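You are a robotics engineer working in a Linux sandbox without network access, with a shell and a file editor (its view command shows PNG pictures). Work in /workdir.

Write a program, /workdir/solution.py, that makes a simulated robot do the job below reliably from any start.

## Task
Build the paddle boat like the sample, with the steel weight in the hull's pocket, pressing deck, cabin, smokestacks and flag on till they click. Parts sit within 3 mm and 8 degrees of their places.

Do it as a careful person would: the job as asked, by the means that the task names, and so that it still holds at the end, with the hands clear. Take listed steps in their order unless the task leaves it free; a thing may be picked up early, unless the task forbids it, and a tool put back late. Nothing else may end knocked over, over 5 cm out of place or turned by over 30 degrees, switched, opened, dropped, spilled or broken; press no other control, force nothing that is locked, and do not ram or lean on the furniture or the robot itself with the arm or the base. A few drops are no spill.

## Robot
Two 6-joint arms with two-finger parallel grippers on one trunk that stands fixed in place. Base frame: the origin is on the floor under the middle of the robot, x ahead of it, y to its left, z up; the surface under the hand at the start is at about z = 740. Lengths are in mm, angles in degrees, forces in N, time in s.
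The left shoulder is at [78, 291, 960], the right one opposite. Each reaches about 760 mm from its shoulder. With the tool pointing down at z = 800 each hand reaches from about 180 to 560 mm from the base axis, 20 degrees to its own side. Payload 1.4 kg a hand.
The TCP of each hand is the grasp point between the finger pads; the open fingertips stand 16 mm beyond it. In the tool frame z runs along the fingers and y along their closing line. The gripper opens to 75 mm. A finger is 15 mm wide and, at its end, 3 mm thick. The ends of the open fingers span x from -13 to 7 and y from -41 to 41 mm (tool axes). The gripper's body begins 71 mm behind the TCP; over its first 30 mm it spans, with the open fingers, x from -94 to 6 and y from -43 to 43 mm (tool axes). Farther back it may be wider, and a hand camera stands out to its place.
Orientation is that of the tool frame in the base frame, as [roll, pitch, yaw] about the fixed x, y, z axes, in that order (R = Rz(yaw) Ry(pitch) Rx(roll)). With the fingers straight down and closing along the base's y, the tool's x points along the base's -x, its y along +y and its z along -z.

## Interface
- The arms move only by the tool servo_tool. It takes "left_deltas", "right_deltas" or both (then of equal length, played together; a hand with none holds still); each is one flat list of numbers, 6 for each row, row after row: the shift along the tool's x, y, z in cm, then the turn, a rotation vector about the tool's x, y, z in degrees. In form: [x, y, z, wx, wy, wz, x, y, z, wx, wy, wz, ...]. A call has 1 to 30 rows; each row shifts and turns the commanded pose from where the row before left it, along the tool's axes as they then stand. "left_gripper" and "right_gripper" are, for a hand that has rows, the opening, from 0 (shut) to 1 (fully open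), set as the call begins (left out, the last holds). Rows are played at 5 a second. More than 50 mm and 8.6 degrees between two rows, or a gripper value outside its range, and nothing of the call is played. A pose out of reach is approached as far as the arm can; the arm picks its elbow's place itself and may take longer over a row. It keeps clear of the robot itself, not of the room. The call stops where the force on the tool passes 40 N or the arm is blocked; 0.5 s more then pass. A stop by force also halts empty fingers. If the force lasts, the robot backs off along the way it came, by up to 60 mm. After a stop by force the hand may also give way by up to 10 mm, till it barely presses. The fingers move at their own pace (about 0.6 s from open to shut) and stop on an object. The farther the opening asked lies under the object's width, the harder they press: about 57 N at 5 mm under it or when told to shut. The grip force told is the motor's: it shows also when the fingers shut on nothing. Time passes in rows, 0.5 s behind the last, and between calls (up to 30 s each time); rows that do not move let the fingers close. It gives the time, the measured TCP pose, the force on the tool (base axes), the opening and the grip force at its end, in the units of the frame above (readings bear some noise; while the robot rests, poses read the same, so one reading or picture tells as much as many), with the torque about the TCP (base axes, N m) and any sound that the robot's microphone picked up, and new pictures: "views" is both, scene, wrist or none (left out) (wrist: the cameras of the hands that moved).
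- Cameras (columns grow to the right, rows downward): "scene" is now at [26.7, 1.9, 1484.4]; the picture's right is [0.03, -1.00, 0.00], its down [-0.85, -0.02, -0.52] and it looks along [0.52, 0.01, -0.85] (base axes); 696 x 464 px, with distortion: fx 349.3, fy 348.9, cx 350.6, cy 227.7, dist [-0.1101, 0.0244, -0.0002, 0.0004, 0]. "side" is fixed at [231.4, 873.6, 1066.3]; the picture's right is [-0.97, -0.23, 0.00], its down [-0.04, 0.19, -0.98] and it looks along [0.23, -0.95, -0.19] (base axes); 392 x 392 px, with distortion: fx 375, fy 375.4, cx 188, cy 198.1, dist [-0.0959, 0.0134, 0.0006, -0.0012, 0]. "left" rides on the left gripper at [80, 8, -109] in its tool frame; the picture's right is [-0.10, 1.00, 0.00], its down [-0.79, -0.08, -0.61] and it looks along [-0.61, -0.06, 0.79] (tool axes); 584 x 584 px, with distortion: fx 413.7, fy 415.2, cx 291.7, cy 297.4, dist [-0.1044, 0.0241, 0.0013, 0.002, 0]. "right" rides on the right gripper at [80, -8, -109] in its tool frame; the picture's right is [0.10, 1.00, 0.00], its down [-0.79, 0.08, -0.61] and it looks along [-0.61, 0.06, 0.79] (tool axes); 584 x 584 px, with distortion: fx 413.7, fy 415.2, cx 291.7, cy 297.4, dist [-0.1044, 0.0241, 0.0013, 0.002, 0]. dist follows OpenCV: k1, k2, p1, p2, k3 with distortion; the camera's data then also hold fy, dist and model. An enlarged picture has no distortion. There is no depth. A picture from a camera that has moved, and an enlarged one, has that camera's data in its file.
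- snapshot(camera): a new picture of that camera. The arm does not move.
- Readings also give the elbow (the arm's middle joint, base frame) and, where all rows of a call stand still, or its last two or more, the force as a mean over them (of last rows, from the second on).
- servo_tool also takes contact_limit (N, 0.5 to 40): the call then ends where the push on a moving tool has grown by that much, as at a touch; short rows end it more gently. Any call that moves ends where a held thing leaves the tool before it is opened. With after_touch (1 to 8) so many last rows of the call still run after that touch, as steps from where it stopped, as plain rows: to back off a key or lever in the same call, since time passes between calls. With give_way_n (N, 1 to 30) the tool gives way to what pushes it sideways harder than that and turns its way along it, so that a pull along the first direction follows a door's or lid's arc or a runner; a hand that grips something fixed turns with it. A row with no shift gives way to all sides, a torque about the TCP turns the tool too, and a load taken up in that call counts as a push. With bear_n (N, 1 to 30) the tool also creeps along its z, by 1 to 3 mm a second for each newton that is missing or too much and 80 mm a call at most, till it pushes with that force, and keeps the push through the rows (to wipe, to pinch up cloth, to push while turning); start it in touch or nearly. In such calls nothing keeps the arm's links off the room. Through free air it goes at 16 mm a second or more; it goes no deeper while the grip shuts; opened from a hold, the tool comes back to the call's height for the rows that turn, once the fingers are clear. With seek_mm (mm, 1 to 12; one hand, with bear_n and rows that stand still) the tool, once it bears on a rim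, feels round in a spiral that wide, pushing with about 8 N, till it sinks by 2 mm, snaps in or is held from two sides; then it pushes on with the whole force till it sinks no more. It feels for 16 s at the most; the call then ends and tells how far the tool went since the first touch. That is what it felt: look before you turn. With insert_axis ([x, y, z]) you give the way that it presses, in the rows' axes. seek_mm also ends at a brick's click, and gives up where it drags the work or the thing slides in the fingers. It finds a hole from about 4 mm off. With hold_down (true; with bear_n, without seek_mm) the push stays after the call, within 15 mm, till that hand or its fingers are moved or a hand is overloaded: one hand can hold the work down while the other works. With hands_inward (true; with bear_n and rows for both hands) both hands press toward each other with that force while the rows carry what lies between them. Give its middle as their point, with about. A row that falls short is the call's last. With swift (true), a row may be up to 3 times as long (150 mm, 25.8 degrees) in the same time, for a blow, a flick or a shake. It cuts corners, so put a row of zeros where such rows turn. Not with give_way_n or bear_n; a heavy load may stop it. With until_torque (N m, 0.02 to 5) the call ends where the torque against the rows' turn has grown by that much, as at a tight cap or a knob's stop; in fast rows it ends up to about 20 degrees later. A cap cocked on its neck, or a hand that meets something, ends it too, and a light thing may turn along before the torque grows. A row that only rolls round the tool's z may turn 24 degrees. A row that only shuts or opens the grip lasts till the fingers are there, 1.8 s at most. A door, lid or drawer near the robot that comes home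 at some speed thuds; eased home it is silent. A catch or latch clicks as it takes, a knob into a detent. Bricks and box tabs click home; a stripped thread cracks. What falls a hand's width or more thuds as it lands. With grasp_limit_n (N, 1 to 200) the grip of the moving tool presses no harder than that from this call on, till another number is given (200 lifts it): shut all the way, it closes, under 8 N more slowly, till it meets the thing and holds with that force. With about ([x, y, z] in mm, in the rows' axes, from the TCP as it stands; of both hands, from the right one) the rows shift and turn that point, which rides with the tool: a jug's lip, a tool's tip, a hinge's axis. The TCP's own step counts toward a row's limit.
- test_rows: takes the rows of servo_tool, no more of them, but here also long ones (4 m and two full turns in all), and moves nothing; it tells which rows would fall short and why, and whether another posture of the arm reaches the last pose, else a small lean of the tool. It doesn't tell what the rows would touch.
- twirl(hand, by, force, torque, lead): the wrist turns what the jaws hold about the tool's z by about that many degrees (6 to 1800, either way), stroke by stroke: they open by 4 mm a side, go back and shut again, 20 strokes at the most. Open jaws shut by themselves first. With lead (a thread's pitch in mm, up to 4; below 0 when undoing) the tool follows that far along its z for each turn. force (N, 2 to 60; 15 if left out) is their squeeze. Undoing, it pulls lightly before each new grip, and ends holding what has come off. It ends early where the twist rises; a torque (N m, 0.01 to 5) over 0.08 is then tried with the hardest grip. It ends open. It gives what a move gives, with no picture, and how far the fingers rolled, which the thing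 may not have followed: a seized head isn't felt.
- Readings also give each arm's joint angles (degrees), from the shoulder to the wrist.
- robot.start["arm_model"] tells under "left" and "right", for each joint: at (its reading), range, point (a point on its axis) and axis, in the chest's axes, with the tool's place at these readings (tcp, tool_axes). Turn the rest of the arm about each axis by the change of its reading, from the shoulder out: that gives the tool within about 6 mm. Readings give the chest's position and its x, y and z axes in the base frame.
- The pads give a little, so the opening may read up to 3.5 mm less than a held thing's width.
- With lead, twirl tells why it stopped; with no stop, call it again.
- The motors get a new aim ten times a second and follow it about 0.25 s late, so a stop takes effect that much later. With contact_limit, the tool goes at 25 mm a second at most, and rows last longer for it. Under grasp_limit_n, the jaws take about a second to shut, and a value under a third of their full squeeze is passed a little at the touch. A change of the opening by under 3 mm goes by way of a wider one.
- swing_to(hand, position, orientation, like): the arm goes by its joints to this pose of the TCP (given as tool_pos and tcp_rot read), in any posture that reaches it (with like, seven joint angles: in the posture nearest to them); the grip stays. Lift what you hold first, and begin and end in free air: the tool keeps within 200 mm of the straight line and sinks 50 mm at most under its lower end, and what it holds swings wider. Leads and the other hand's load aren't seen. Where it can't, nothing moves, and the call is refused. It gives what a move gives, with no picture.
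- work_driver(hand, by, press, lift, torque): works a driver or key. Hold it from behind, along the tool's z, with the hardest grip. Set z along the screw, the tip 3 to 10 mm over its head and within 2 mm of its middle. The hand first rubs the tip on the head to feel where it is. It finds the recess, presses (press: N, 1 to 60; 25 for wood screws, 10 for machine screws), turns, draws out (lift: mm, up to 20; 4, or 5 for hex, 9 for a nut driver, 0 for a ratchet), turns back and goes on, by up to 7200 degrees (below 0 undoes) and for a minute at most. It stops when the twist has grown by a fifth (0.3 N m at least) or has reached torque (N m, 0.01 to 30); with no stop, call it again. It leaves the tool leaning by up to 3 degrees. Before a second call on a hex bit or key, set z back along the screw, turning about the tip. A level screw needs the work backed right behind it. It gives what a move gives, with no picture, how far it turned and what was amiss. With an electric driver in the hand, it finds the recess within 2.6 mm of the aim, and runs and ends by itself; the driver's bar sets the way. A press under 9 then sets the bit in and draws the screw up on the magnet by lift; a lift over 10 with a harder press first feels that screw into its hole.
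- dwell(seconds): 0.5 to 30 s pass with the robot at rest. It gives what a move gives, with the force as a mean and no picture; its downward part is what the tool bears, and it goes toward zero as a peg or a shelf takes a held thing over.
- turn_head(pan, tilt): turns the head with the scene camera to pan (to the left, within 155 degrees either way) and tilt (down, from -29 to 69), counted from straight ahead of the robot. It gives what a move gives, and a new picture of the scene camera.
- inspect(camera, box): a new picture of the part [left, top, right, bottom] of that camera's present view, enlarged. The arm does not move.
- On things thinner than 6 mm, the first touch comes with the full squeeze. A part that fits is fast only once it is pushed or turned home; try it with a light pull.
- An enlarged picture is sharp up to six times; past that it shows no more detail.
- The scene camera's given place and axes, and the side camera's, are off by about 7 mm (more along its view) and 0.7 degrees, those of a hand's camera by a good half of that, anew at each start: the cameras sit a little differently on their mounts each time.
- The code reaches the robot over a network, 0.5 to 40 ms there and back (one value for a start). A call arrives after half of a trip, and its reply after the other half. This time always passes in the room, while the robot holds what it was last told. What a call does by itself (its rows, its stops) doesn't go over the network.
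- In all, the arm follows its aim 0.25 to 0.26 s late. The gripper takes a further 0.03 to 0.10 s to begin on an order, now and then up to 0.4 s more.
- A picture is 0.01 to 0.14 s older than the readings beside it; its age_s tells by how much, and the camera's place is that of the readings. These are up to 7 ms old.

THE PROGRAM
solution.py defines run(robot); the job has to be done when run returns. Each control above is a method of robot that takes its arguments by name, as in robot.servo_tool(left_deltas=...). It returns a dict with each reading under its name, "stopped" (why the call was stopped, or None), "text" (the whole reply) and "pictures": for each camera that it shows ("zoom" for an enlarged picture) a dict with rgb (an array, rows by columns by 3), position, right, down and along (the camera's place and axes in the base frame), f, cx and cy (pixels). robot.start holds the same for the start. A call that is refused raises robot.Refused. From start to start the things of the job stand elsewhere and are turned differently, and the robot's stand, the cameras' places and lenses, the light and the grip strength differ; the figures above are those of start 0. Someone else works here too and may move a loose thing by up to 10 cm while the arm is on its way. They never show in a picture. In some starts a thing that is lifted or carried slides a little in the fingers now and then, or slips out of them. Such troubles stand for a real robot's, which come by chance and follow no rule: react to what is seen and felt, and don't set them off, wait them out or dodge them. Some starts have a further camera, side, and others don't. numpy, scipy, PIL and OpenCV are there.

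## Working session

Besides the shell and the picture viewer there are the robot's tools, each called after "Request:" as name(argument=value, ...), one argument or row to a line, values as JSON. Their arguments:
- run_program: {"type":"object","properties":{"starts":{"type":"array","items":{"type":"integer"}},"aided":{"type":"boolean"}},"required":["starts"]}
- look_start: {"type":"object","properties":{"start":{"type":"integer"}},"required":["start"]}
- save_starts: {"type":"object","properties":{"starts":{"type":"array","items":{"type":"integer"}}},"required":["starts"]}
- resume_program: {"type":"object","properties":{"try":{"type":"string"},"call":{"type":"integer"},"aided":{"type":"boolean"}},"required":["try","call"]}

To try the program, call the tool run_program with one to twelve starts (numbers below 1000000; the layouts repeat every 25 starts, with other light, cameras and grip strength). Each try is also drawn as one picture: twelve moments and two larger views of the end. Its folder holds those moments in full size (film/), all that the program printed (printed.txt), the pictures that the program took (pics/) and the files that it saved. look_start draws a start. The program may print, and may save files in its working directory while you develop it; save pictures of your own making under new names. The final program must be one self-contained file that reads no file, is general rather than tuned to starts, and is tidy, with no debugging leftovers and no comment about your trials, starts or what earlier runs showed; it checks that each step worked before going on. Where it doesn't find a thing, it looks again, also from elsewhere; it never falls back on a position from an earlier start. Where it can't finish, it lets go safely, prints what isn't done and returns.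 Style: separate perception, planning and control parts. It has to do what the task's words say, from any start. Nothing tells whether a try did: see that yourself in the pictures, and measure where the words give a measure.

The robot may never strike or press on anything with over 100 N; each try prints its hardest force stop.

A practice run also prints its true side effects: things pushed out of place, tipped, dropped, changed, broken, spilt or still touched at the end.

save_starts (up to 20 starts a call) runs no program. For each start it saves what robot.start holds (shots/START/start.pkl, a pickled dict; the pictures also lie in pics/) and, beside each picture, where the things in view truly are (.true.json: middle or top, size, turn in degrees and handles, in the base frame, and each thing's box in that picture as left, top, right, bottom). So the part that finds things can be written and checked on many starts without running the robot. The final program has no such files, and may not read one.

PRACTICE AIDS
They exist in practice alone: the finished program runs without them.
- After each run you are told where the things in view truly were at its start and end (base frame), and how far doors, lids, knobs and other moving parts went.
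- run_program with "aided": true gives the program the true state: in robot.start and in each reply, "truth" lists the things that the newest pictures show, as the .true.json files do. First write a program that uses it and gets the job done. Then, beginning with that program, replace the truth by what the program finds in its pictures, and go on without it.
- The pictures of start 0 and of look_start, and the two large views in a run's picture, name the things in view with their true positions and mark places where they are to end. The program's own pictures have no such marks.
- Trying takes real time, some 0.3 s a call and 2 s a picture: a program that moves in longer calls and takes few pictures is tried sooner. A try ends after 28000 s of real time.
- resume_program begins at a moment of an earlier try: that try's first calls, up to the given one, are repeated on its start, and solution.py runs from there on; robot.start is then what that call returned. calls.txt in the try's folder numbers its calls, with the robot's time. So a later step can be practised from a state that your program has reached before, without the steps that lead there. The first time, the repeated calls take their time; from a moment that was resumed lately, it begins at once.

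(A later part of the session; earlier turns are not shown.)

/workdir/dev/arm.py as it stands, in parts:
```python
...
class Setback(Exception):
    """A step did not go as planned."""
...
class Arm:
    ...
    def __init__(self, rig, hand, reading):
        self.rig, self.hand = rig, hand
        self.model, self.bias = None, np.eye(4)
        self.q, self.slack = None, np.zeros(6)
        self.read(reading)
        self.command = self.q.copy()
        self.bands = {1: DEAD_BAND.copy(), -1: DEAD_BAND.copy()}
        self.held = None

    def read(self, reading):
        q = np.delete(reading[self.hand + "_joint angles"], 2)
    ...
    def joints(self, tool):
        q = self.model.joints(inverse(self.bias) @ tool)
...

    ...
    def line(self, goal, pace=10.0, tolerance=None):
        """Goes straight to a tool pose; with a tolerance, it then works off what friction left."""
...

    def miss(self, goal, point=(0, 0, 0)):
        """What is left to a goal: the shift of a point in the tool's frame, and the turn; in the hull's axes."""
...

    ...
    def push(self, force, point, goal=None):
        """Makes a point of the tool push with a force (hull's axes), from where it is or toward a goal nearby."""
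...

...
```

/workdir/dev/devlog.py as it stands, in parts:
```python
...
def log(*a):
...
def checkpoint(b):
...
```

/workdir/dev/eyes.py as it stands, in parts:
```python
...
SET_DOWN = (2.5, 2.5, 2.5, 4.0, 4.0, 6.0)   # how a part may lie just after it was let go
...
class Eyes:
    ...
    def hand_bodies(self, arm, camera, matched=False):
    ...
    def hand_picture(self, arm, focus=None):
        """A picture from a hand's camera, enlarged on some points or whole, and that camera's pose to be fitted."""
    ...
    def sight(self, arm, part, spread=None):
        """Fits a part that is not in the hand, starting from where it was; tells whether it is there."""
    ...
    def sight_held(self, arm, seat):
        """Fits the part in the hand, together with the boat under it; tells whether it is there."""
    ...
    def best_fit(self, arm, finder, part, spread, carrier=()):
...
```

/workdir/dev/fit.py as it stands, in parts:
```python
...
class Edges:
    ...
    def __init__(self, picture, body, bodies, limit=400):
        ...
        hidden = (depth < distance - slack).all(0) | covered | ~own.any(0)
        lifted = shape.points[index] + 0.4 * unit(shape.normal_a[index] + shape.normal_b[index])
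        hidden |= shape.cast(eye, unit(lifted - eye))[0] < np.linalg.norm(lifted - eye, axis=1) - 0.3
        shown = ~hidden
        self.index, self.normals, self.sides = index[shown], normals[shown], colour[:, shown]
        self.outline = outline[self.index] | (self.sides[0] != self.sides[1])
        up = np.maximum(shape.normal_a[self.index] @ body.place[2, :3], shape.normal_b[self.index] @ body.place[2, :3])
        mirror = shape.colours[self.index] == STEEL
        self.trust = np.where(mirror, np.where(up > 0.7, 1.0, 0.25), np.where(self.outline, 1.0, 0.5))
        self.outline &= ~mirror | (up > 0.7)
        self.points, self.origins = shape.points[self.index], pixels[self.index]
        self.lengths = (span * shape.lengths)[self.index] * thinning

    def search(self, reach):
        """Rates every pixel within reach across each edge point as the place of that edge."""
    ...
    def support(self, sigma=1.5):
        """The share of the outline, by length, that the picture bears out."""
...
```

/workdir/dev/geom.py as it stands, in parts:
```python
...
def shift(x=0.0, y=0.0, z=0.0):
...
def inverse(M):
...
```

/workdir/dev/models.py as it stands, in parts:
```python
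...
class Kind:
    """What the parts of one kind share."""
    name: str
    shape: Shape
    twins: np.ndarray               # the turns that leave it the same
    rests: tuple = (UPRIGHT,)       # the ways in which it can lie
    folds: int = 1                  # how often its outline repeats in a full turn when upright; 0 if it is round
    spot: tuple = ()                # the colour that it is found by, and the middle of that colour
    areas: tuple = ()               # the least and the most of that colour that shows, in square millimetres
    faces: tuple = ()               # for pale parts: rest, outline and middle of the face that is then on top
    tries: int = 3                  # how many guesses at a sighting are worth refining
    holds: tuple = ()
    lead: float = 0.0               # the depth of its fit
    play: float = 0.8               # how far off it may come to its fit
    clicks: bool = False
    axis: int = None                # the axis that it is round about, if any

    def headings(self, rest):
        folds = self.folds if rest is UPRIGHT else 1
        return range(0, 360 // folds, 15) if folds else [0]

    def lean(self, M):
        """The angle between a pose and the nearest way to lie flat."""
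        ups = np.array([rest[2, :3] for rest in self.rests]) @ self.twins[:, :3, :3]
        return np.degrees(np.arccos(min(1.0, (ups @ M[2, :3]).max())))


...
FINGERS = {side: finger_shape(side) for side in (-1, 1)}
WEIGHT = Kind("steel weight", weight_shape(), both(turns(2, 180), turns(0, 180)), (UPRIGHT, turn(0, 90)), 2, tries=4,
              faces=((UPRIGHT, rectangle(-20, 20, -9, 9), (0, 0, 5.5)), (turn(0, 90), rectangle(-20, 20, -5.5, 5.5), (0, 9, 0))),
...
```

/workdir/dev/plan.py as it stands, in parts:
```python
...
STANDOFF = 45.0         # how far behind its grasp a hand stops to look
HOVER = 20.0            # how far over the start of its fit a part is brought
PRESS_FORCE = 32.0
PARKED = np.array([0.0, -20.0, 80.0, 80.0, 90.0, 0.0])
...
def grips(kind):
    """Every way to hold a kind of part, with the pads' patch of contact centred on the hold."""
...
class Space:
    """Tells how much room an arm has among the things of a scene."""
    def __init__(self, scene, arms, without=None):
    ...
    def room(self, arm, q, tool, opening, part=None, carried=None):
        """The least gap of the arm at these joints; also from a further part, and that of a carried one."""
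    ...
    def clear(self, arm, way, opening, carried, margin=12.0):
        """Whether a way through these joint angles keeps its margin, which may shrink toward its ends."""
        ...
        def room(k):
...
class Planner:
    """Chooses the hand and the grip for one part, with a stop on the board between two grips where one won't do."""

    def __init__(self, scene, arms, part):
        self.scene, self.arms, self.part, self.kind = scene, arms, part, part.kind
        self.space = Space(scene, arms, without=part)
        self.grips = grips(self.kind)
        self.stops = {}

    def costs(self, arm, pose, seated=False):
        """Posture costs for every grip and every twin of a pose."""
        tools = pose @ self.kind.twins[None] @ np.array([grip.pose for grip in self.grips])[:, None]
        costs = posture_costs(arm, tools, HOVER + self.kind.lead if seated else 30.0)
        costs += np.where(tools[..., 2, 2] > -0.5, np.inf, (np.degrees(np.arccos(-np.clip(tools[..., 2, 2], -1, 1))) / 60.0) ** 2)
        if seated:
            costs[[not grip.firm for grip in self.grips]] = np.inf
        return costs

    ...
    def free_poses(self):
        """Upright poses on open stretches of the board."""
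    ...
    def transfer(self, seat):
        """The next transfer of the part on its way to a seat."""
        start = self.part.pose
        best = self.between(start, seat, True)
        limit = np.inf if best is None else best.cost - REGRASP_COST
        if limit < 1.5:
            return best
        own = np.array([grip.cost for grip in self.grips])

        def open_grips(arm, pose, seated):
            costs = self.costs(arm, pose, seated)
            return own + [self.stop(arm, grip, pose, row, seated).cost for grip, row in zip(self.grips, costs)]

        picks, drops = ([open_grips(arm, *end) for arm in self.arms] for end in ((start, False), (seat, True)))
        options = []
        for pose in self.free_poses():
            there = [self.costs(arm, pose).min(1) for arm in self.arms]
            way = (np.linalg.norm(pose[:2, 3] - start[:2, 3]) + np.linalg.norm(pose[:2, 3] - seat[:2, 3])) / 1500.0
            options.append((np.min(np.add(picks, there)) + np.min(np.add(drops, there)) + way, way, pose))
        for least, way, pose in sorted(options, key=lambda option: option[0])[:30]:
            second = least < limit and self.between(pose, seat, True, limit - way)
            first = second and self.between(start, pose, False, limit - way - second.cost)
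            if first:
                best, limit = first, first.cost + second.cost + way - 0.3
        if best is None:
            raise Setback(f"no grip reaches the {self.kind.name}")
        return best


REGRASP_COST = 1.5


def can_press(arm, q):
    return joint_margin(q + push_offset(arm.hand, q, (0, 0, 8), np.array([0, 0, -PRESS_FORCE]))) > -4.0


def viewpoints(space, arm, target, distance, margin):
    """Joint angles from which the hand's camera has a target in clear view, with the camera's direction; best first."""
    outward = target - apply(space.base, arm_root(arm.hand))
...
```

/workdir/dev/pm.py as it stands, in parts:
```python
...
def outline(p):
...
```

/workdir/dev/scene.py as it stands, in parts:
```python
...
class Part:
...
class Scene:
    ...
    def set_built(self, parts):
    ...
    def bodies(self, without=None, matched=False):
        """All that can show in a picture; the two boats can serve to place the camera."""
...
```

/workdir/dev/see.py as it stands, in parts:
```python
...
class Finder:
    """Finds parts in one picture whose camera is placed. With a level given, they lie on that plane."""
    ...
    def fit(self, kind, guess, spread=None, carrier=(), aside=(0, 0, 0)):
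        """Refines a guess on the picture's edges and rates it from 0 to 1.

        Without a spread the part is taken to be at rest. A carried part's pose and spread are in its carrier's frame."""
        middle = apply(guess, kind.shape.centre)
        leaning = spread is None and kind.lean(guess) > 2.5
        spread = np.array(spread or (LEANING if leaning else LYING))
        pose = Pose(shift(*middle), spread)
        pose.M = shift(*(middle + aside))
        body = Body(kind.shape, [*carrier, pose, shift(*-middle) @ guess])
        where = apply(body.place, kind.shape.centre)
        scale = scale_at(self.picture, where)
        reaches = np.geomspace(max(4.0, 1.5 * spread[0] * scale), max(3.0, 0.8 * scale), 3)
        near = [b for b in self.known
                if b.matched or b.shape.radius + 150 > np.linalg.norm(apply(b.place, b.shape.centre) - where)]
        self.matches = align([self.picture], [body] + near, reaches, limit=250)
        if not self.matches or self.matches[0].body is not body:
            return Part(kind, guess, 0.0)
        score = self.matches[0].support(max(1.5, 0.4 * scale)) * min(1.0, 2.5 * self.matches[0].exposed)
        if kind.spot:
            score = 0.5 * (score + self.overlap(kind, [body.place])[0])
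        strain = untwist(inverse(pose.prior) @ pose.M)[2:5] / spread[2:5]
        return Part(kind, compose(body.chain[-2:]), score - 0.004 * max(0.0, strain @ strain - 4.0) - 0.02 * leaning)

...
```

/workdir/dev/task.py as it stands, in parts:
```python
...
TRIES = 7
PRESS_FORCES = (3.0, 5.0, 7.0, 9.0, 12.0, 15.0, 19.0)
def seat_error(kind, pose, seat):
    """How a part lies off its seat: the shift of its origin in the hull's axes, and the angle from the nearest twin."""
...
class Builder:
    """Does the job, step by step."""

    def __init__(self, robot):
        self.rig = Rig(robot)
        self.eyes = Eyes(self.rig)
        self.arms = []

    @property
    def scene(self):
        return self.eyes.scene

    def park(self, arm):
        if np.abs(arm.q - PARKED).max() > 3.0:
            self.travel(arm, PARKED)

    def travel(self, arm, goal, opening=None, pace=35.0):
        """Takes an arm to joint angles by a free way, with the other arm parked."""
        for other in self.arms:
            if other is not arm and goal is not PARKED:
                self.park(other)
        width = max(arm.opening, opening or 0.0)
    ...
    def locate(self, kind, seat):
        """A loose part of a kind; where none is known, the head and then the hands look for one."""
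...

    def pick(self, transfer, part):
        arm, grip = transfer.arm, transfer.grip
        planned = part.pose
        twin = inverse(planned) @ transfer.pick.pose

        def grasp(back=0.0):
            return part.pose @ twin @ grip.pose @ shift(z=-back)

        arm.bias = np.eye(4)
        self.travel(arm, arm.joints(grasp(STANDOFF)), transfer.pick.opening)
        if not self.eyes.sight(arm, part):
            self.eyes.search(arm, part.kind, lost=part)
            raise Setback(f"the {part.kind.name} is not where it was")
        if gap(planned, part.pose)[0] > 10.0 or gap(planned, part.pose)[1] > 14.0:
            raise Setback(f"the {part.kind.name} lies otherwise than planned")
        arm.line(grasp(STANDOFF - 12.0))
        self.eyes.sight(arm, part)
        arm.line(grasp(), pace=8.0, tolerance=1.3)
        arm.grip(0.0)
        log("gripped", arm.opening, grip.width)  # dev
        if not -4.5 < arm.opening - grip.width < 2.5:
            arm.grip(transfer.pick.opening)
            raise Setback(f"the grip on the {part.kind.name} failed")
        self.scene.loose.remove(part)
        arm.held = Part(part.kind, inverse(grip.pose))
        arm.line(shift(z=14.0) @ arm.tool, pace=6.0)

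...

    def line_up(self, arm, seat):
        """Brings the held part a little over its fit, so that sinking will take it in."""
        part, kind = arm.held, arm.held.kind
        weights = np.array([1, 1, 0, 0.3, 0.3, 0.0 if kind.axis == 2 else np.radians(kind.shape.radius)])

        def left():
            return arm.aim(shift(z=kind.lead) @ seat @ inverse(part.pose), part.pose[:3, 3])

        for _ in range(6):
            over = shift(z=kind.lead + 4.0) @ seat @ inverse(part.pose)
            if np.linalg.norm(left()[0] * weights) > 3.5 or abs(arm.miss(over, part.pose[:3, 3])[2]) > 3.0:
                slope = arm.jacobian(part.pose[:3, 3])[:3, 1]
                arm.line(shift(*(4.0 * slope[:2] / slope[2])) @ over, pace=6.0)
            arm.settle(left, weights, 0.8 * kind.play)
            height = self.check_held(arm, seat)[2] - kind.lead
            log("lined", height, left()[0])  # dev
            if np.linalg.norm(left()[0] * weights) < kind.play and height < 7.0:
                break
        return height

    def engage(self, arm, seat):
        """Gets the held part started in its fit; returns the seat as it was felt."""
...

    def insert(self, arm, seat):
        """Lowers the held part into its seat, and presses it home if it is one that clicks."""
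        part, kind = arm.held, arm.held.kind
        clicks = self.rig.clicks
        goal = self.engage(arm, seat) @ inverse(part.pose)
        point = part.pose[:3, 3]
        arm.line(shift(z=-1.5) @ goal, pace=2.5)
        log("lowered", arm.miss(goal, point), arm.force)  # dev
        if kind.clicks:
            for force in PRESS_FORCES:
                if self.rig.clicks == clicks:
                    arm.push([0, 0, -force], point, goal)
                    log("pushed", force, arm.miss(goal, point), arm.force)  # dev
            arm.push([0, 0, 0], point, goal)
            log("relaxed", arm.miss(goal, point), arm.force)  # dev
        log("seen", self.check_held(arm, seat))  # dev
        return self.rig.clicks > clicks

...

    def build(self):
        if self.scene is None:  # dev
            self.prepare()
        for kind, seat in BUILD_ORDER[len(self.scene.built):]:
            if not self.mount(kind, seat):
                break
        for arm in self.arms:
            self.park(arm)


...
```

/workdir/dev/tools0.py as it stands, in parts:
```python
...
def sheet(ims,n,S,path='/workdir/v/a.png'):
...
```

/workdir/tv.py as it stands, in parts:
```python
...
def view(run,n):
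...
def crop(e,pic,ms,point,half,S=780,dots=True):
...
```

```bash
cd /workdir; python - <<'E'
p='dev/fit.py';s=open(p).read()
s=s.replace('''        self.trust = np.where(mirror, np.where(up > 0.7, 1.0, 0.25), np.where(self.outline, 1.0, 0.5))
        self.outline &= ~mirror | (up > 0.7)
''','''        self.outline[mirror] = up[mirror] > 0.7
        self.trust = np.where(self.outline, 1.0, np.where(mirror, 0.25, 0.5))
''')
open(p,'w').write(s)
p='dev/see.py';s=open(p).read()
s=s.replace("support(max(1.5, 0.4 * scale))","support(max(1.5, kind.blur * scale))")
open(p,'w').write(s)
p='dev/models.py';s=open(p).read()
s=s.replace("""    holds: tuple = ()
""","""    blur: float = 0.4               # how wide its edges look
    holds: tuple = ()
""").replace("2, tries=4,","2, tries=4, blur=1.2,")
open(p,'w').write(s)
E
python t12.py | grep loose;python t8.py runs/008_* 2>&1 | grep -o "eight.*"
cat > t13.py <<'E'
from tv import *
ims=[]
for run,n in (('014_start0',33),('014_start0',37),('014_start0',47),('014_start0',59)):
    e,arm,d=view(run,n);part=arm.held
    pic,cam=e.hand_picture(arm);F=Finder(pic,e.scene.bodies(None,True)+e.hand_bodies(arm,cam))
    e.best_fit(arm,F,part,HELD,[cam,inverse(arm.model.mount)])
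    ims.append(crop(e,pic,F.matches,np.array([-33,0,10.]),110,700))
sheet(ims,2,700)
E
python t13.py
```

```text
014_start0 26 loose True 0.99 [  23.44 -116.88    5.46]
014_start0 28 loose True 0.96 [  23.54 -116.75    5.23]
015_start0 26 loose True 0.98 [  23.29 -116.97    5.37]
015_start0 28 loose True 0.95 [  22.54 -118.64   10.1 ]
eight 0.98 e[ 0 -1  0] y-0 t26/21 0.7s
eight 0.84 e[-4  1  3] y2 t23/21 0.6s
eight 1.00 e[-1  0  0] y0 t0/0 0.6s
eight 0.98 e[-1 -1  0] y0 t0/0 0.6s
eight 0.96 e[-1 -1  0] y0 t0/0 0.6s
eight 1.00 e[-1 -1  0] y-0 t90/90 0.6s
eight 1.00 e[ 0 -1  0] y-0 t90/90 0.7s
eight 1.00 e[-1  0  0] y0 t0/0 0.6s
eight 1.00 e[-1 -1  0] y-0 t0/0 0.5s
  0     0 sight steel weight 1.00 1 [ 1.38 -0.23  1.17  0.28 -0.61  0.07] [96.41 95.91]
  0     0   camera [-0.19 -0.73 -0.16 -0.11  0.    0.05]
  0     0 sight steel weight 1.00 1 [-0.2  -0.11  0.27  0.23 -1.86  0.13] [99.21 94.99]
  0     0   camera [-0.04 -0.49 -0.03  0.    0.04 -0.03]
  0     0 sight steel weight 1.00 1 [-0.29  0.03  0.4   0.28 -1.77  0.35] [98.5  91.81]
  0     0   camera [ 0.16  0.36 -0.2  -0.01  0.05  0.03]
  0     0 sight steel weight 1.00 1 [-0.28  0.07  0.39  0.29 -1.8   0.43] [97.15 94.39]
  0     0   camera [ 0.13  0.44 -0.2  -0.02 -0.03  0.08]
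```

View /workdir/v/a.png

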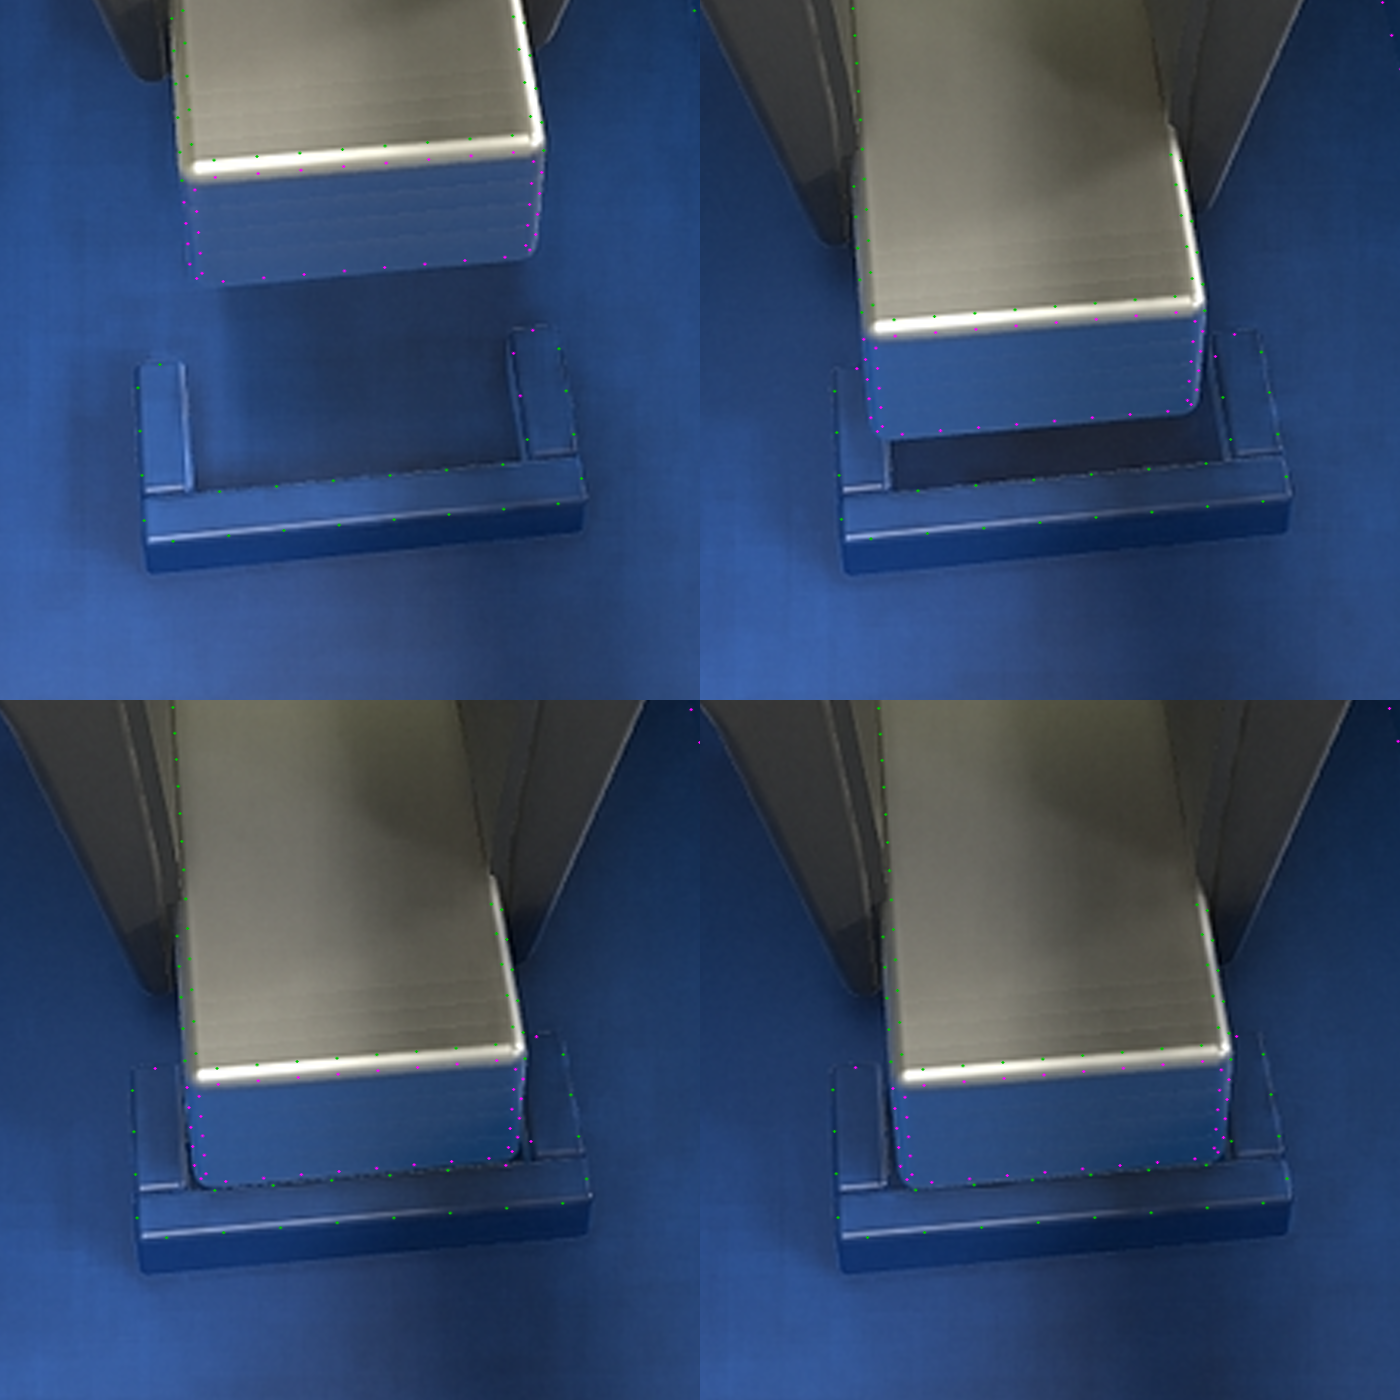

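Request:
run_program(
  starts=[0],
)

```text
start 0: the program crashed; ended at 67 s after 35 calls; force stops 0; side effects: none; picture: runs/016_start0/film.png
truly, at the start (base frame, mm): steel weight middle [358.0, 34.0, 757.0], turned -34.0 degrees; paddle wheel axle middle [408.0, 253.0, 770.0], turned 130.0 degrees; orange life ring middle [375.0, 105.0, 757.0], turned -118.0 degrees; white deck middle [591.0, 246.0, 764.0], turned -102.0 degrees; yellow cabin middle [465.0, 232.0, 768.0], turned -85.0 degrees; red smokestack middle [342.0, -89.0, 765.0], turned 144.0 degrees; red smokestack middle [466.0, -278.0, 765.0], turned -60.0 degrees; green flag middle [392.0, -266.0, 775.0], turned 78.0 degrees; blue hull middle [475.0, 56.0, 766.0], turned -90.0 degrees; boat work board middle [468.0, 50.0, 750.0], turned -90.0 degrees; sample boat middle [545.0, -193.0, 793.0], turned -90.0 degrees; red pennant middle [370.0, 495.0, 782.0], turned -90.0 degrees; yellow hopper middle [440.0, 498.0, 773.0], turned -90.0 degrees
truly, at the end (base frame, mm): steel weight middle [357.0, 35.0, 757.0], turned -34.0 degrees; paddle wheel axle middle [408.0, 253.0, 770.0], turned 130.0 degrees; orange life ring middle [375.0, 105.0, 757.0], turned -118.0 degrees; white deck middle [591.0, 246.0, 764.0], turned -102.0 degrees; yellow cabin middle [465.0, 232.0, 768.0], turned -85.0 degrees; red smokestack middle [342.0, -89.0, 765.0], turned 144.0 degrees; red smokestack middle [466.0, -278.0, 765.0], turned -60.0 degrees; green flag middle [392.0, -266.0, 775.0], turned 78.0 degrees; boat work board middle [468.0, 50.0, 750.0], turned -90.0 degrees; blue hull middle [475.0, 56.0, 766.0], turned -90.0 degrees; sample boat middle [545.0, -193.0, 793.0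], turned -90.0 degrees
steel weight: stopped in row 2 (left hand): the held thing left the tool; the commanded pose is now the measured one
Traceback (most recent call last):
  File "/workdir/dev/task.py", line 223, in mount
    if self.place(transfer):
       ~~~~~~~~~~^^^^^^^^^^
  File "/workdir/dev/task.py", line 196, in place
    self.travel(arm, arm.joints(shift(z=height) @ seat @ inverse(arm.held.pose)), pace=25.0)
    ~~~~~~~~~~~^^^^^^^^^^^^^^^^^^^^^^^^^^^^^^^^^^^^^^^^^^^^^^^^^^^^^^^^^^^^^^^^^^^^^^^^^^^^^
  File "/workdir/dev/task.py", line 38, in travel
    arm.follow(Space(self.scene, self.arms).route(arm, goal, width, arm.held), pace, opening)
    ~~~~~~~~~~^^^^^^^^^^^^^^^^^^^^^^^^^^^^^^^^^^^^^^^^^^^^^^^^^^^^^^^^^^^^^^^^^^^^^^^^^^^^^^^
  File "/workdir/dev/arm.py", line 115, in follow
    self.send(commands, opening, rest)
    ~~~~~~~~~^^^^^^^^^^^^^^^^^^^^^^^^^
  File "/workdir/dev/arm.py", line 92, in send
    raise Setback(reply["stopped"] or "a row was out of reach")
arm.Setback: stopped in row 2 (left hand): the held thing left the tool; the commanded pose is now the measured one

During handling of the above exception, another exception occurred:

Traceback (most recent call last):
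  File "solution.py", line 7, in run
    b.build()
    ~~~~~~~^^
  File "/workdir/dev/task.py", line 235, in build
    if not self.mount(kind, seat):
           ~~~~~~~~~~^^^^^^^^^^^^
  File "/workdir/dev/task.py", line 228, in mount
    self.recover()
    ~~~~~~~~~~~~^^
  File "/workdir/dev/task.py", line 213, in recover
    raise RuntimeError("holding")
RuntimeError: holding
```

```bash
cd /workdir; tail -16 runs/016_start0/log.txt; ls runs/016_start0/film; tail -16 runs/014_start0/log.txt >/dev/null; sed -n '/PLAN/,/lined/p' runs/014_start0/log.txt | head -20
```

```text
 23    49   camera [ 1.  -0.8 -0.9 -0.1  0.1  0. ]
 23    49 calibrated right 3 [ 0.   0.1  0.3 -0.9  0.7 -3.2  2.6  2.   0.4 -0.1 -1.   0.2 -0.1 -0.1 -0.3  0.   0.   0. ]
 23    49 checkpoint cpu 9
 23    49 PLAN steel weight left 0.59 final True w 18 42.00 34.00 [  22.1 -117.4    5.4] tilt [4.8 5. ]
 26    58 sight steel weight 0.99 1 [ 1.4 -0.6 -0.1  0.2  0.3 -0. ] [66.8]
 26    58   camera [ 0.1 -0.1 -0.2 -0.  -0.  -0. ]
 28    59 sight steel weight 0.96 1 [-0.  -0.1 -0.1  0.1  0.1 -0.2] [65.2]
 28    59   camera [-0.   0.1 -0.1 -0.  -0.  -0. ]
 29    61     nudge [ 1.8  1.3  1.3  0.3 -0.3 -0. ] [-0.1  0.8  0.5 -0.4 -0.1 -0.5]
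 30    62     nudge [ 1.   0.9  1.4  0.1 -0.1 -0.5] [ 0.1 -0.7  0.1 -0.4 -0.   0.2]
 31    63     nudge [ 0.9  0.7  1.3  0.1 -0.1 -0.5] [-0.1 -0.9  0.  -0.6 -0.   0.1]
 32    64     nudge [-0.3 -0.5  0.5 -0.2  0.2 -0.5] [ 0.  -1.   0.1 -0.5  0.   0.1]
 32    64   settle 3 [-0.3 -0.5  0.5 -0.2  0.2 -0.5]
 33    65 gripped 17.10 18
 35    67 >> stopped in row 2 (left hand): the held thing left the tool; the commanded pose is now the measured one
 35    67 SETBACK stopped in row 2 (left hand): the held thing left the tool; the commanded pose is now the measured one
00_0s.png
01_5s.png
02_6s.png
03_8s.png
04_16s.png
05_27s.png
06_42s.png
07_49s.png
08_54s.png
09_59s.png
10_65s.png
11_67s.png
 23    49 PLAN steel weight left 0.59 final True w 18 42.00 34.00 [  22.  -116.7    5.5] tilt [4.9 5. ]
 26    58 sight steel weight 0.95 1 [ 0.7 -1.5 -0.3  0.1  0.4 -0.3] [93.6]
 26    58   camera [ 0.1  0.1 -0.4 -0.  -0.  -0. ]
 28    59 sight steel weight 0.92 1 [-0.   0.1 -0.1  0.1  0.2  0.1] [91.]
 28    59   camera [-0.   0.1 -0.1 -0.  -0.  -0. ]
 29    61     nudge [-0.1  0.4  1.4 -0.1  0.2 -0. ] [-0.1  0.8  0.1  0.2  0.4 -0.1]
 29    61   settle 0 [-0.1  0.4  1.4 -0.1  0.2 -0. ]
 30    62 gripped 17.10 18
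 33    68 sight steel weight 1.00 1 [ 1.6 -0.1  0.9  0.1  1.2  0. ] [99.4 95.9]
 33    68   camera [-0.2 -0.7 -0.2 -0.1  0.   0.1]
 34    70     nudge [-0.7  0.6  0.   0.2 -0.3 -0.1] [-0.4  0.8  0.1 -0.1 -0.4 -0.7]
 35    70     nudge [-0.7  0.2  0.   0.1 -0.3  0.4] [-0.1  0.3  0.  -0.   0.5 -0.4]
 36    71     nudge [-0.2  0.   0.   0.1 -0.5  0.3] [-0.1  0.1 -0.  -0.   0.6  0.5]
 36    71   settle 2 [-0.2  0.   0.   0.1 -0.5  0.3]
 37    71 sight steel weight 1.00 1 [ 0.1 -0.1 -0.2  0.  -0.1 -0. ] [100.  95.]
 37    71   camera [-0.  -0.5 -0.   0.   0.  -0. ]
 37    71 lined 3.35 [-0.2 -0.2  0.   0.  -0.4  0.3]
```

```bash
cd /workdir; python - <<'E'
p='dev/arm.py';s=open(p).read()
s=s.replace('''                self.command = self.q.copy()
                raise Setback(''','''                self.command = self.q.copy()
                if "left the tool" in reply["text"]:
                    self.width = np.inf
                raise Setback(''')
s=s.replace('''        self.held = None

''','''        self.held, self.width = None, 0.0

''',1)
s=s.replace('''    @property
    def tool(self):''','''    @property
    def holding(self):
        return self.held is not None and self.opening > self.width - 4.5

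    @property
    def tool(self):''')
open(p,'w').write(s)

p='dev/plan.py';s=open(p).read()
s=s.replace('''            raise Setback(f"no grip reaches the {self.kind.name}")
        return best
''','''            raise Setback(f"no grip reaches the {self.kind.name}")
        return best

    def set_aside(self, transfer):
        """A stop nearby where the part in the hand can be put down again."""
        arm, row = transfer.arm, self.grips.index(transfer.grip)
        options = [(np.linalg.norm(pose[:3, 3] - arm.tool[:3, 3]) / 300.0, pose, self.costs(arm, pose)[row]) for pose in self.free_poses()]
        for _, pose, costs in sorted(options, key=lambda option: option[0] + option[2].min())[:20]:
            stop = self.stop(arm, transfer.grip, pose, costs)
            if stop.cost < np.inf:
                return stop
        return transfer.pick
''')
s=s.replace('''    def __init__(self, scene, arms, part):
        self.scene, self.arms, self.part, self.kind = scene, arms, part, part.kind
''','''    def __init__(self, scene, arms, part, failed=()):
        self.scene, self.arms, self.part, self.kind, self.failed = scene, arms, part, part.kind, failed
''')
s=s.replace('''        if seated:
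            costs[[not grip.firm for grip in self.grips]] = np.inf
''','''        for transfer in self.failed:
            if transfer.arm is arm:
                costs[[gap(grip.pose, transfer.grip.pose)[1] < 18 for grip in self.grips]] += 0.3
        if seated:
            costs[[not grip.firm for grip in self.grips]] = np.inf
''')
s=s.replace("PRESS_FORCE = 32.0","PRESS_FORCE = 20.0")
open(p,'w').write(s)

p='dev/task.py';s=open(p).read()
a=s.index('    def pick(')
s=s[:a]+'''    def grasp(self, transfer, part):
        """Goes to a part and shuts the fingers on it."""
        arm, grip = transfer.arm, transfer.grip
        planned = part.pose
        twin = inverse(planned) @ transfer.pick.pose

        def tool(back=0.0):
            return part.pose @ twin @ grip.pose @ shift(z=-back)

        arm.bias = np.eye(4)
        self.travel(arm, arm.joints(tool(STANDOFF)), transfer.pick.opening)
        for back in (STANDOFF - 12.0, 0.0):
            if not self.eyes.sight(arm, part):
                self.eyes.search(arm, part.kind, lost=part)
                raise Setback(f"the {part.kind.name} is not where it was")
            if gap(planned, part.pose)[0] > 10.0 or gap(planned, part.pose)[1] > 14.0:
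                raise Setback(f"the {part.kind.name} lies otherwise than planned")
            arm.line(tool(back), pace=9.0, tolerance=None if back else 1.3)
        arm.grip(0.0)
        log("gripped", arm.opening, grip.width)  # dev
        if not -4.5 < arm.opening - grip.width < 2.5:
            arm.grip(transfer.pick.opening)
            raise Setback(f"the grip on the {part.kind.name} failed")
        self.scene.loose.remove(part)
        arm.held, arm.width = Part(part.kind, inverse(grip.pose)), grip.width

    def check_held(self, arm, seat):
        """Looks at the held part; returns how far it is from its seat."""
        if not (arm.holding and self.eyes.sight_held(arm, seat)):
            raise Setback(f"the {arm.held.kind.name} does not show in the hand")
        return -arm.miss(seat @ inverse(arm.held.pose), arm.held.pose[:3, 3])

    def carry(self, arm, seat, height):
        """Lifts the held part and brings it over a seat."""
        arm.line(shift(z=14.0) @ arm.tool, pace=6.0)
        arm.bias = np.eye(4)
        self.travel(arm, arm.joints(shift(z=height) @ seat @ inverse(arm.held.pose)), pace=25.0)
        self.check_held(arm, seat)

'''+s[s.index('    def line_up('):s.index('    def insert(')]+'''    def press(self, arm, seat):
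        """Lowers the held part to the end of its fit, and presses it home if it is one that clicks."""
        part, clicks = arm.held, self.rig.clicks
        goal, point = seat @ inverse(part.pose), part.pose[:3, 3]
        arm.line(shift(z=-1.5) @ goal, pace=2.5)
        log("lowered", arm.miss(goal, point), arm.force)  # dev
        if part.kind.clicks:
            for force in PRESS_FORCES:
                if self.rig.clicks == clicks:
                    arm.push([0, 0, -force], point, goal)
                    log("pushed", force, arm.miss(goal, point), arm.force)  # dev
            arm.push([0, 0, 0], point, goal)
            log("relaxed", arm.miss(goal, point), arm.force)  # dev
        log("seen", self.check_held(arm, seat))  # dev

    def release(self, arm, opening):
        """Lets go, backs off and looks how the part lies."""
        part = Part(arm.held.kind, arm.tool @ arm.held.pose)
        arm.held = None
        self.scene.loose.append(part)
        arm.grip(opening)
        arm.line(arm.tool @ shift(z=-STANDOFF), pace=8.0)
        if not self.eyes.sight(arm, part, SET_DOWN):
            self.eyes.search(arm, part.kind, lost=part)
            raise Setback(f"the {part.kind.name} did not stay where it was put")
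        return part

    def put_down(self, arm, stop):
        self.carry(arm, stop.pose, HOVER)
        arm.line(shift(z=-1.5) @ stop.pose @ inverse(arm.held.pose), pace=4.0)
        self.release(arm, stop.opening)

    def recover(self, transfer):
        """After a setback: sets down what the hand still holds, and takes the hand clear."""
        arm = transfer.arm
        if arm.holding:
            self.put_down(arm, Planner(self.scene, self.arms, arm.held).set_aside(transfer))
        elif arm.held is not None:
            log("LOST", arm.tool @ arm.held.pose[:, 3])  # dev
            arm.held = None
            arm.line(shift(z=30.0) @ arm.tool)
        elif Space(self.scene, self.arms).room(arm, arm.q, arm.tool, arm.opening) < 8.0:
            arm.line(arm.tool @ shift(z=-STANDOFF / 2))

    def mount(self, kind, seat):
        """Gets a part of a kind into its seat; tells whether it is there."""
        failed, clicks = [], self.rig.clicks
        for _ in range(TRIES):
            checkpoint(self)  # dev
            transfer = None
            try:
                part = self.locate(kind, seat)
                transfer = Planner(self.scene, self.arms, part, failed).transfer(seat)
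                log("PLAN", kind.name, transfer.arm.hand, transfer.cost, "final", transfer.final, "w", transfer.grip.width, transfer.pick.opening, transfer.drop.opening, part.middle, "tilt", np.degrees(np.arccos([-(s.pose @ transfer.grip.pose)[2, 2] for s in (transfer.pick, transfer.drop)])))  # dev
                arm, stop = transfer.arm, transfer.drop
                self.grasp(transfer, part)
                if not transfer.final:
                    self.put_down(arm, stop)
                    continue
                self.carry(arm, stop.pose, HOVER + kind.lead)
                self.press(arm, self.engage(arm, stop.pose))
                part = self.release(arm, stop.opening)
                offset, angle = seat_error(kind, part.pose, seat)
                log("RESULT", kind.name, offset, angle, "clicked", self.rig.clicks > clicks)  # dev
                self.scene.loose.remove(part)
                self.scene.set_built(self.scene.built + [Part(kind, stop.pose) if kind.clicks else part])
                return True
            except Setback as setback:
                log("SETBACK", setback)  # dev
                print(f"{kind.name}: {setback}")
                if transfer is not None:
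                    failed.append(transfer)
                    self.recover(transfer)
        return False

'''+s[s.index('    def build('):]
open(p,'w').write(s)
E
cat > lg.sh <<'E'
#!/bin/bash
grep -v -e nudge -e "  camera" -e found -e taken -e "  settle" runs/$1*/log.txt -h | cut -c1-${2:-170}
E
chmod +x lg.sh
```

```text
(no output)
```

Request:
run_program(
  starts=[0],
)

```text
start 0: the program crashed; ended at 317 s after 237 calls; force stops 0; side effects: boat flag is still touched; picture: runs/017_start0/film.png
truly, at the start (base frame, mm): steel weight middle [358.0, 34.0, 757.0], turned -34.0 degrees; paddle wheel axle middle [408.0, 253.0, 770.0], turned 130.0 degrees; orange life ring middle [375.0, 105.0, 757.0], turned -118.0 degrees; white deck middle [591.0, 246.0, 764.0], turned -102.0 degrees; yellow cabin middle [465.0, 232.0, 768.0], turned -85.0 degrees; red smokestack middle [342.0, -89.0, 765.0], turned 144.0 degrees; red smokestack middle [466.0, -278.0, 765.0], turned -60.0 degrees; green flag middle [392.0, -266.0, 775.0], turned 78.0 degrees; blue hull middle [475.0, 56.0, 766.0], turned -90.0 degrees; boat work board middle [468.0, 50.0, 750.0], turned -90.0 degrees; sample boat middle [545.0, -193.0, 793.0], turned -90.0 degrees; red pennant middle [370.0, 495.0, 782.0], turned -90.0 degrees; yellow hopper middle [440.0, 498.0, 773.0], turned -90.0 degrees
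truly, at the end (base frame, mm): steel weight middle [474.0, 77.0, 761.0], turned -90.0 degrees; paddle wheel axle middle [472.0, 77.0, 772.0], turned 90.0 degrees; orange life ring middle [473.0, 117.0, 788.0], turned -174.0 degrees; white deck middle [474.0, 57.0, 788.0], turned -90.0 degrees; yellow cabin middle [474.0, 64.0, 799.0], turned -90.0 degrees; red smokestack middle [474.0, 79.0, 821.0], turned 166.0 degrees; red smokestack middle [474.0, 49.0, 821.0], turned -3.0 degrees; green flag middle [396.0, -14.0, 794.0], turned 91.0 degrees; boat work board middle [467.0, 50.0, 750.0], turned -90.0 degrees; blue hull middle [474.0, 57.0, 766.0], turned -90.0 degrees; sample boat middle [545.0, -193.0, 793.0], turned -90.0 degrees; red pennant middle [370.0, 495.0, 782.0], turned -90.0 degrees
steel weight: stopped in row 8 (left hand): the held thing left the tool; the commanded pose is now the measured one
flag: the flag does not show in the hand
Traceback (most recent call last):
  File "/workdir/dev/task.py", line 228, in mount
    self.press(arm, self.engage(arm, stop.pose))
                    ~~~~~~~~~~~^^^^^^^^^^^^^^^^
  File "/workdir/dev/task.py", line 155, in engage
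    height = self.line_up(arm, shift(*aim.best()) @ seat)
  File "/workdir/dev/task.py", line 144, in line_up
    height = self.check_held(arm, seat)[2] - kind.lead
             ~~~~~~~~~~~~~~~^^^^^^^^^^^
  File "/workdir/dev/task.py", line 120, in check_held
    raise Setback(f"the {arm.held.kind.name} does not show in the hand")
arm.Setback: the flag does not show in the hand

During handling of the above exception, another exception occurred:

Traceback (most recent call last):
  File "solution.py", line 7, in run
    b.build()
    ~~~~~~~^^
  File "/workdir/dev/task.py", line 247, in build
    if not self.mount(kind, seat):
           ~~~~~~~~~~^^^^^^^^^^^^
  File "/workdir/dev/task.py", line 240, in mount
    self.recover(transfer)
    ~~~~~~~~~~~~^^^^^^^^^^
  File "/workdir/dev/task.py", line 204, in recover
    self.put_down(arm, Planner(self.scene, self.arms, arm.held).set_aside(transfer))
    ~~~~~~~~~~~~~^^^^^^^^^^^^^^^^^^^^^^^^^^^^^^^^^^^^^^^^^^^^^^^^^^^^^^^^^^^^^^^^^^^
  File "/workdir/dev/task.py", line 196, in put_down
    self.carry(arm, stop.pose, HOVER)
    ~~~~~~~~~~^^^^^^^^^^^^^^^^^^^^^^^
  File "/workdir/dev/task.py", line 128, in carry
    self.check_held(arm, seat)
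    ~~~~~~~~~~~~~~~^^^^^^^^^^^
  File "/workdir/dev/task.py", line 120, in check_held
    raise Setback(f"the {arm.held.kind.name} does not show in the hand")
arm.Setback: the flag does not show in the hand
```

```bash
cd /workdir; ./lg.sh 017 130 | sed -n '10,400p' | grep -v -e "sight.* 1\.00 1 " -e "sight.* 0\.9. 1 " -e checkpoint
```

```text
 23    48 boats 0.85 [1237.6]
 23    48 calibrated right 3 [ 0.   0.   0.2 -0.7  0.7 -3.2  2.6  2.5 -0.7 -0.  -1.   0.1 -0.2 -0.1 -0.3 -0.  -0.   0. ]
 23    48 PLAN steel weight left 0.59 final True w 18 42.00 34.00 [  22.2 -117.5    5.4] tilt [4.8 5. ]
 34    66 gripped 17.10 18
 36    69 >> stopped in row 8 (left hand): the held thing left the tool; the commanded pose is now the measured one
 36    69 SETBACK stopped in row 8 (left hand): the held thing left the tool; the commanded pose is now the measured one
 36    69 LOST [ 11.8 -96.   48.8   1. ]
 45    76 head 0.94
 45    76 PLAN steel weight left 1.20 final True w 18 42.00 34.00 [  20.9 -121.4    5.4] tilt [4.8 5. ]
 52    88 gripped 17.10 18
 63   102 lined -0.34 [-0.4 -0.1  0.  -0.8  0.2 -0.1]
 65   103 sunk [0. 0.] [-1.5 -0.8  1.7  0.7  1.1 -0.1] [ 1.8 -0.8 -0.4]
 66   104 lowered [-0.4  0.1 -1.1 -0.4 -0.6 -0. ] [ 2.4 -2.3  4.1]
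 67   104 seen [-0.4  0.2  2.3  0.5  1.   0.1]
 70   107 RESULT steel weight [ 0.1 -0.5 -0.3] 0.62 clicked False
 70   107 PLAN paddle wheel axle left 0.52 final True w 6 30.00 30.00 [-195.6  -67.5   17.9] tilt [4.9 5. ]
 76   117 gripped 4.50 6
 81   124 lined 3.82 [ 0.4  0.5  0.   0.6 -0.4 -0.2]
 83   126 sunk [0. 0.] [-1.4 -2.8  6.8 -0.9  0.6  0.2] [-5.   2.8  0.9]
 84   128 lowered [-0.8 -0.5 -1.  -0.3  0.3  0.2] [ 7.4 -4.  -1.4]
 85   128 seen [ 0.7 -0.1  0.3  0.2 -0.2 -0.2]
 88   131 RESULT paddle wheel axle [-0.8 -2.9 -0.4] 0.23 clicked False
 88   131 PLAN deck left 3.15 final True w 44 68.00 68.00 [-189.8  116.2   11.7] tilt [39.7 40. ]
 96   143 gripped 42.80 44
106   154 lined 0.66 [-0.5 -0.   0.   0.1 -0.1  0.1]
108   156 sight deck 0.87 1 [-0.  -0.1  0.1  0.1  0.  -0.1] [ 87.1  68.3 100. ]
108   156 sunk [0. 0.] [ 0.1 -0.3  1.8 -0.1  0.1 -0. ] [-2.1  2.1  3.2]
109   157 lowered [-0.4 -0.5 -1.3 -0.1 -0.   0. ] [0.  0.4 2.3]
110   158 pushed 3.00 [-0.3 -0.  -0.7 -0.   0.  -0. ] [0.7 0.1 2.5]
111   159 >> heard: snap
111   159 pushed 5.00 [-0.5  0.9  0.9  0.   0.   0.1] [0.1 0.8 4.1]
112   160 relaxed [-0.8  0.  -0.5 -0.2  0.1  0. ] [ 4.2 -2.3 -2.3]
113   160 seen [-0.1  0.2 -0.1  0.2 -0.   0.1]
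116   164 RESULT deck [-0.1  0.1 -0.2] 0.37 clicked True
116   164 PLAN life ring left 0.46 final True w 28 52.00 52.00 [ -48.5 -100.     5. ] tilt [0. 0.]
118   168 sight life ring 0.77 1 [ 0.4 -0.7 -0.1 -0.3  0.2  7.2] [67.4]
120   170 sight life ring 0.78 1 [ 0.3  0.5 -0.1 -0.1  0.   2.5] [ 67. 100.]
124   175 gripped 26.30 28
127   180 sight life ring 0.75 7 [ 0.1 -0.1  0.3 -0.   1.2 -0. ] [66.4 69.4]
129   182 sight life ring 0.75 3 [ 0.   0.1  0.  -0.   0.2 -0. ] [61.2 69.6]
129   182 lined 3.01 [ 0.5  0.4  0.   0.4 -0.5  0.1]
131   184 sight life ring 0.75 7 [ 0.   0.   0.   0.1 -0.3 -0. ] [60.  70.1]
131   184 sunk [0. 0.] [-1.1 -1.6 16.  -0.2  0.3 -0.1] [-1.8  0.6  1.2]
133   186 sight life ring 0.71 7 [-0.1  0.   0.1  0.1  0.3 -0. ] [57.1 71.9]
133   186 sunk [0. 0.] [-1.  -1.4  9.  -0.1  0.5 -0.2] [-0.2  0.5  1.2]
134   189 lowered [-0.9 -0.5 -0.4 -0.3  0.2  0.1] [ 0.2 -1.8  2.8]
135   189 sight life ring 0.68 7 [-0.1  0.   0.1 -0.   0.4 -0. ] [56.8 76.1]
135   189 seen [ 0.1  0.   0.5  0.1  0.2 -0. ]
138   193 sight life ring 0.67 7 [ 0.1 -0.  -0.2 -0.2 -0.1  1. ] [55.3 73.6]
138   193 RESULT life ring [-0.8 -1.4  0.3] 0.09 clicked False
138   193 PLAN cabin left 0.45 final True w 40 64.00 64.00 [-175.3   -9.8   15.7] tilt [5.1 5. ]
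144   200 gripped 38.90 40
147   205 sight cabin 0.88 1 [0.1 0.1 1.5 0.4 0.  0.1] [82.4 54.7]
150   208 lined -1.02 [-0.9  0.3  0.  -0.1  0.4  0.2]
157   214 lined -1.88 [-0.2 -0.8  0.  -0.4  0.1  0.1]
159   215 lined 2.51 [-0.4 -0.4  0.   0.3 -0.3 -0.1]
161   217 sunk [0. 0.] [-0.3 -0.3  8.3 -0.5  0.4  0.1] [-4.7  3.5 -0.1]
162   219 lowered [-0.4 -0.7 -1.7 -0.2  0.  -0.1] [ 6.6 -4.9  2.2]
163   220 >> heard: snap
163   220 pushed 3.00 [-0.4 -0.8  0.2 -0.4  0.2 -0.1] [ 6.4 -4.7  2.8]
164   221 relaxed [-0.4 -0.7 -0.4 -0.4  0.2 -0. ] [ 0.4 -0.5 -0.4]
165   221 seen [ 0.4  0.5  0.2  0.4 -0.1 -0.1]
168   224 sight cabin 0.89 1 [ 0.2  0.1 -0.4 -0.   0.2  0.1] [78.9 64.  96.3]
168   224 RESULT cabin [ 0.4  0.2 -0.2] 0.38 clicked True
168   224 PLAN smokestack left 0.15 final True w 19 43.00 43.00 [ 144.9 -133.1   13.5] tilt [10. 10.]
178   235 gripped 17.60 19
181   240 sight smokestack 0.84 1 [-0.1  0.4  1.6  0.9 -0.7 -0. ] [73.8 61.7]
186   244 sight smokestack 0.83 1 [-0.1  0.   0.1  0.1 -0.  -0. ] [72.1 58.1 54.9]
186   244 lined 1.38 [ 0.2  0.6  0.  -0.1 -0.2 -0.8]
188   246 sight smokestack 0.82 1 [-0.  -0.   0.  -0.1 -0.  -0. ] [71.8 64.3 64.3]
188   246 sunk [0. 0.] [-0.1 -0.6  5.6  0.2  0.1  0.8] [-2.2  2.3  1.9]
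189   248 lowered [-0.2 -0.2 -1.2 -0.3  0.1 -0.2] [-4.3  2.6  2.4]
190   249 >> heard: snap
190   249 pushed 3.00 [-0.2 -0.2 -0.5 -0.3  0.1 -0.2] [0.6 0.  1.5]
191   250 relaxed [-0.2 -0.3 -0.5 -0.3  0.1 -0.2] [ 0.9 -0.8  0. ]
192   250 sight smokestack 0.77 1 [-0.   0.  -0.   0.1  0.  -0. ] [65.7 63.7 66.9]
192   250 seen [0.  0.5 0.5 0.3 0.  0.1]
195   253 sight smokestack 0.83 1 [ 0.1 -0.  -0.1  0.2  0.6 -0.5] [77.1 56.1]
195   253 RESULT smokestack [-0.  -0.1  0.4] 0.47 clicked True
195   253 PLAN smokestack right 1.27 final True w 19 43.00 43.00 [333.2  -9.6  13.5] tilt [25. 25.]
198   261 sight smokestack 0.89 1 [ 0.9  0.4 -0.   0.4  0.   1. ] [82.4 88.4]
200   262 sight smokestack 0.88 1 [-0.   0.1  0.   0.3  0.1  1.8] [80.3 84.9]
204   267 gripped 17.40 19
207   273 sight smokestack 0.87 1 [-0.1 -0.3  0.1 -0.3 -0.5 -0.1] [78.1 56.6]
210   276 sight smokestack 0.88 1 [-0.4  0.1  0.3  0.  -0.  -0. ] [80.6 56.9]
210   276 lined -2.93 [ 0.   0.1  0.  -0.2 -0.4  0.3]
212   277 sight smokestack 0.79 1 [-0.1 -0.   0.   0.   0.1 -0. ] [61.6 54.8]
212   277 sunk [0. 0.] [ 0.5 -0.7  2.1 -0.1  0.2 -0.3] [-3.4 -2.3 -0.1]
213   278 >> heard: snap
213   278 lowered [ 0.2 -0.7 -0.2 -0.1 -0.3  0.1] [4.3 3.1 4.9]
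214   279 relaxed [ 0.2 -0.5 -0.3 -0.1 -0.3  0.1] [4.4 2.9 2.4]
215   279 sight smokestack 0.77 1 [ 0.3 -0.  -0.1 -0.1 -0.1 -0. ] [61.1 56.9]
215   279 seen [-0.6  0.6  0.3  0.2  0.3 -0.1]
218   282 sight smokestack 0.84 1 [-0.7 -0.1  0.5 -0.2  0.1 -0.7] [76.5 59.2]
218   282 RESULT smokestack [ 0.6 -0.3  0.7] 0.35 clicked True
218   282 PLAN flag right 1.53 final True w 16 40.00 40.00 [321.3 -83.3  23.4] tilt [5.3 5. ]
220   286 sight flag 0.68 7 [-1.9 -0.2 -0.5  0.1 -0.1 -0.8] [76.9]
222   288 sight flag 0.59 7 [ 0.2  0.1 -0.2 -0.   0.2  0. ] [69.1]
227   294 gripped 14.60 16
230   302 sight flag 0.59 7 [0.3 0.2 1.  1.  1.  1.6] [71.6 66.3]
233   305 sight flag 0.54 7 [0.  0.3 0.  0.2 0.1 0.4] [59.7 60.4]
233   305 SETBACK the flag does not show in the hand
237   317 sight flag 0.29 7 [ 0.1  0.2 -0.1 -0.2  0.1 -0.1] [56.5 78.4]
```

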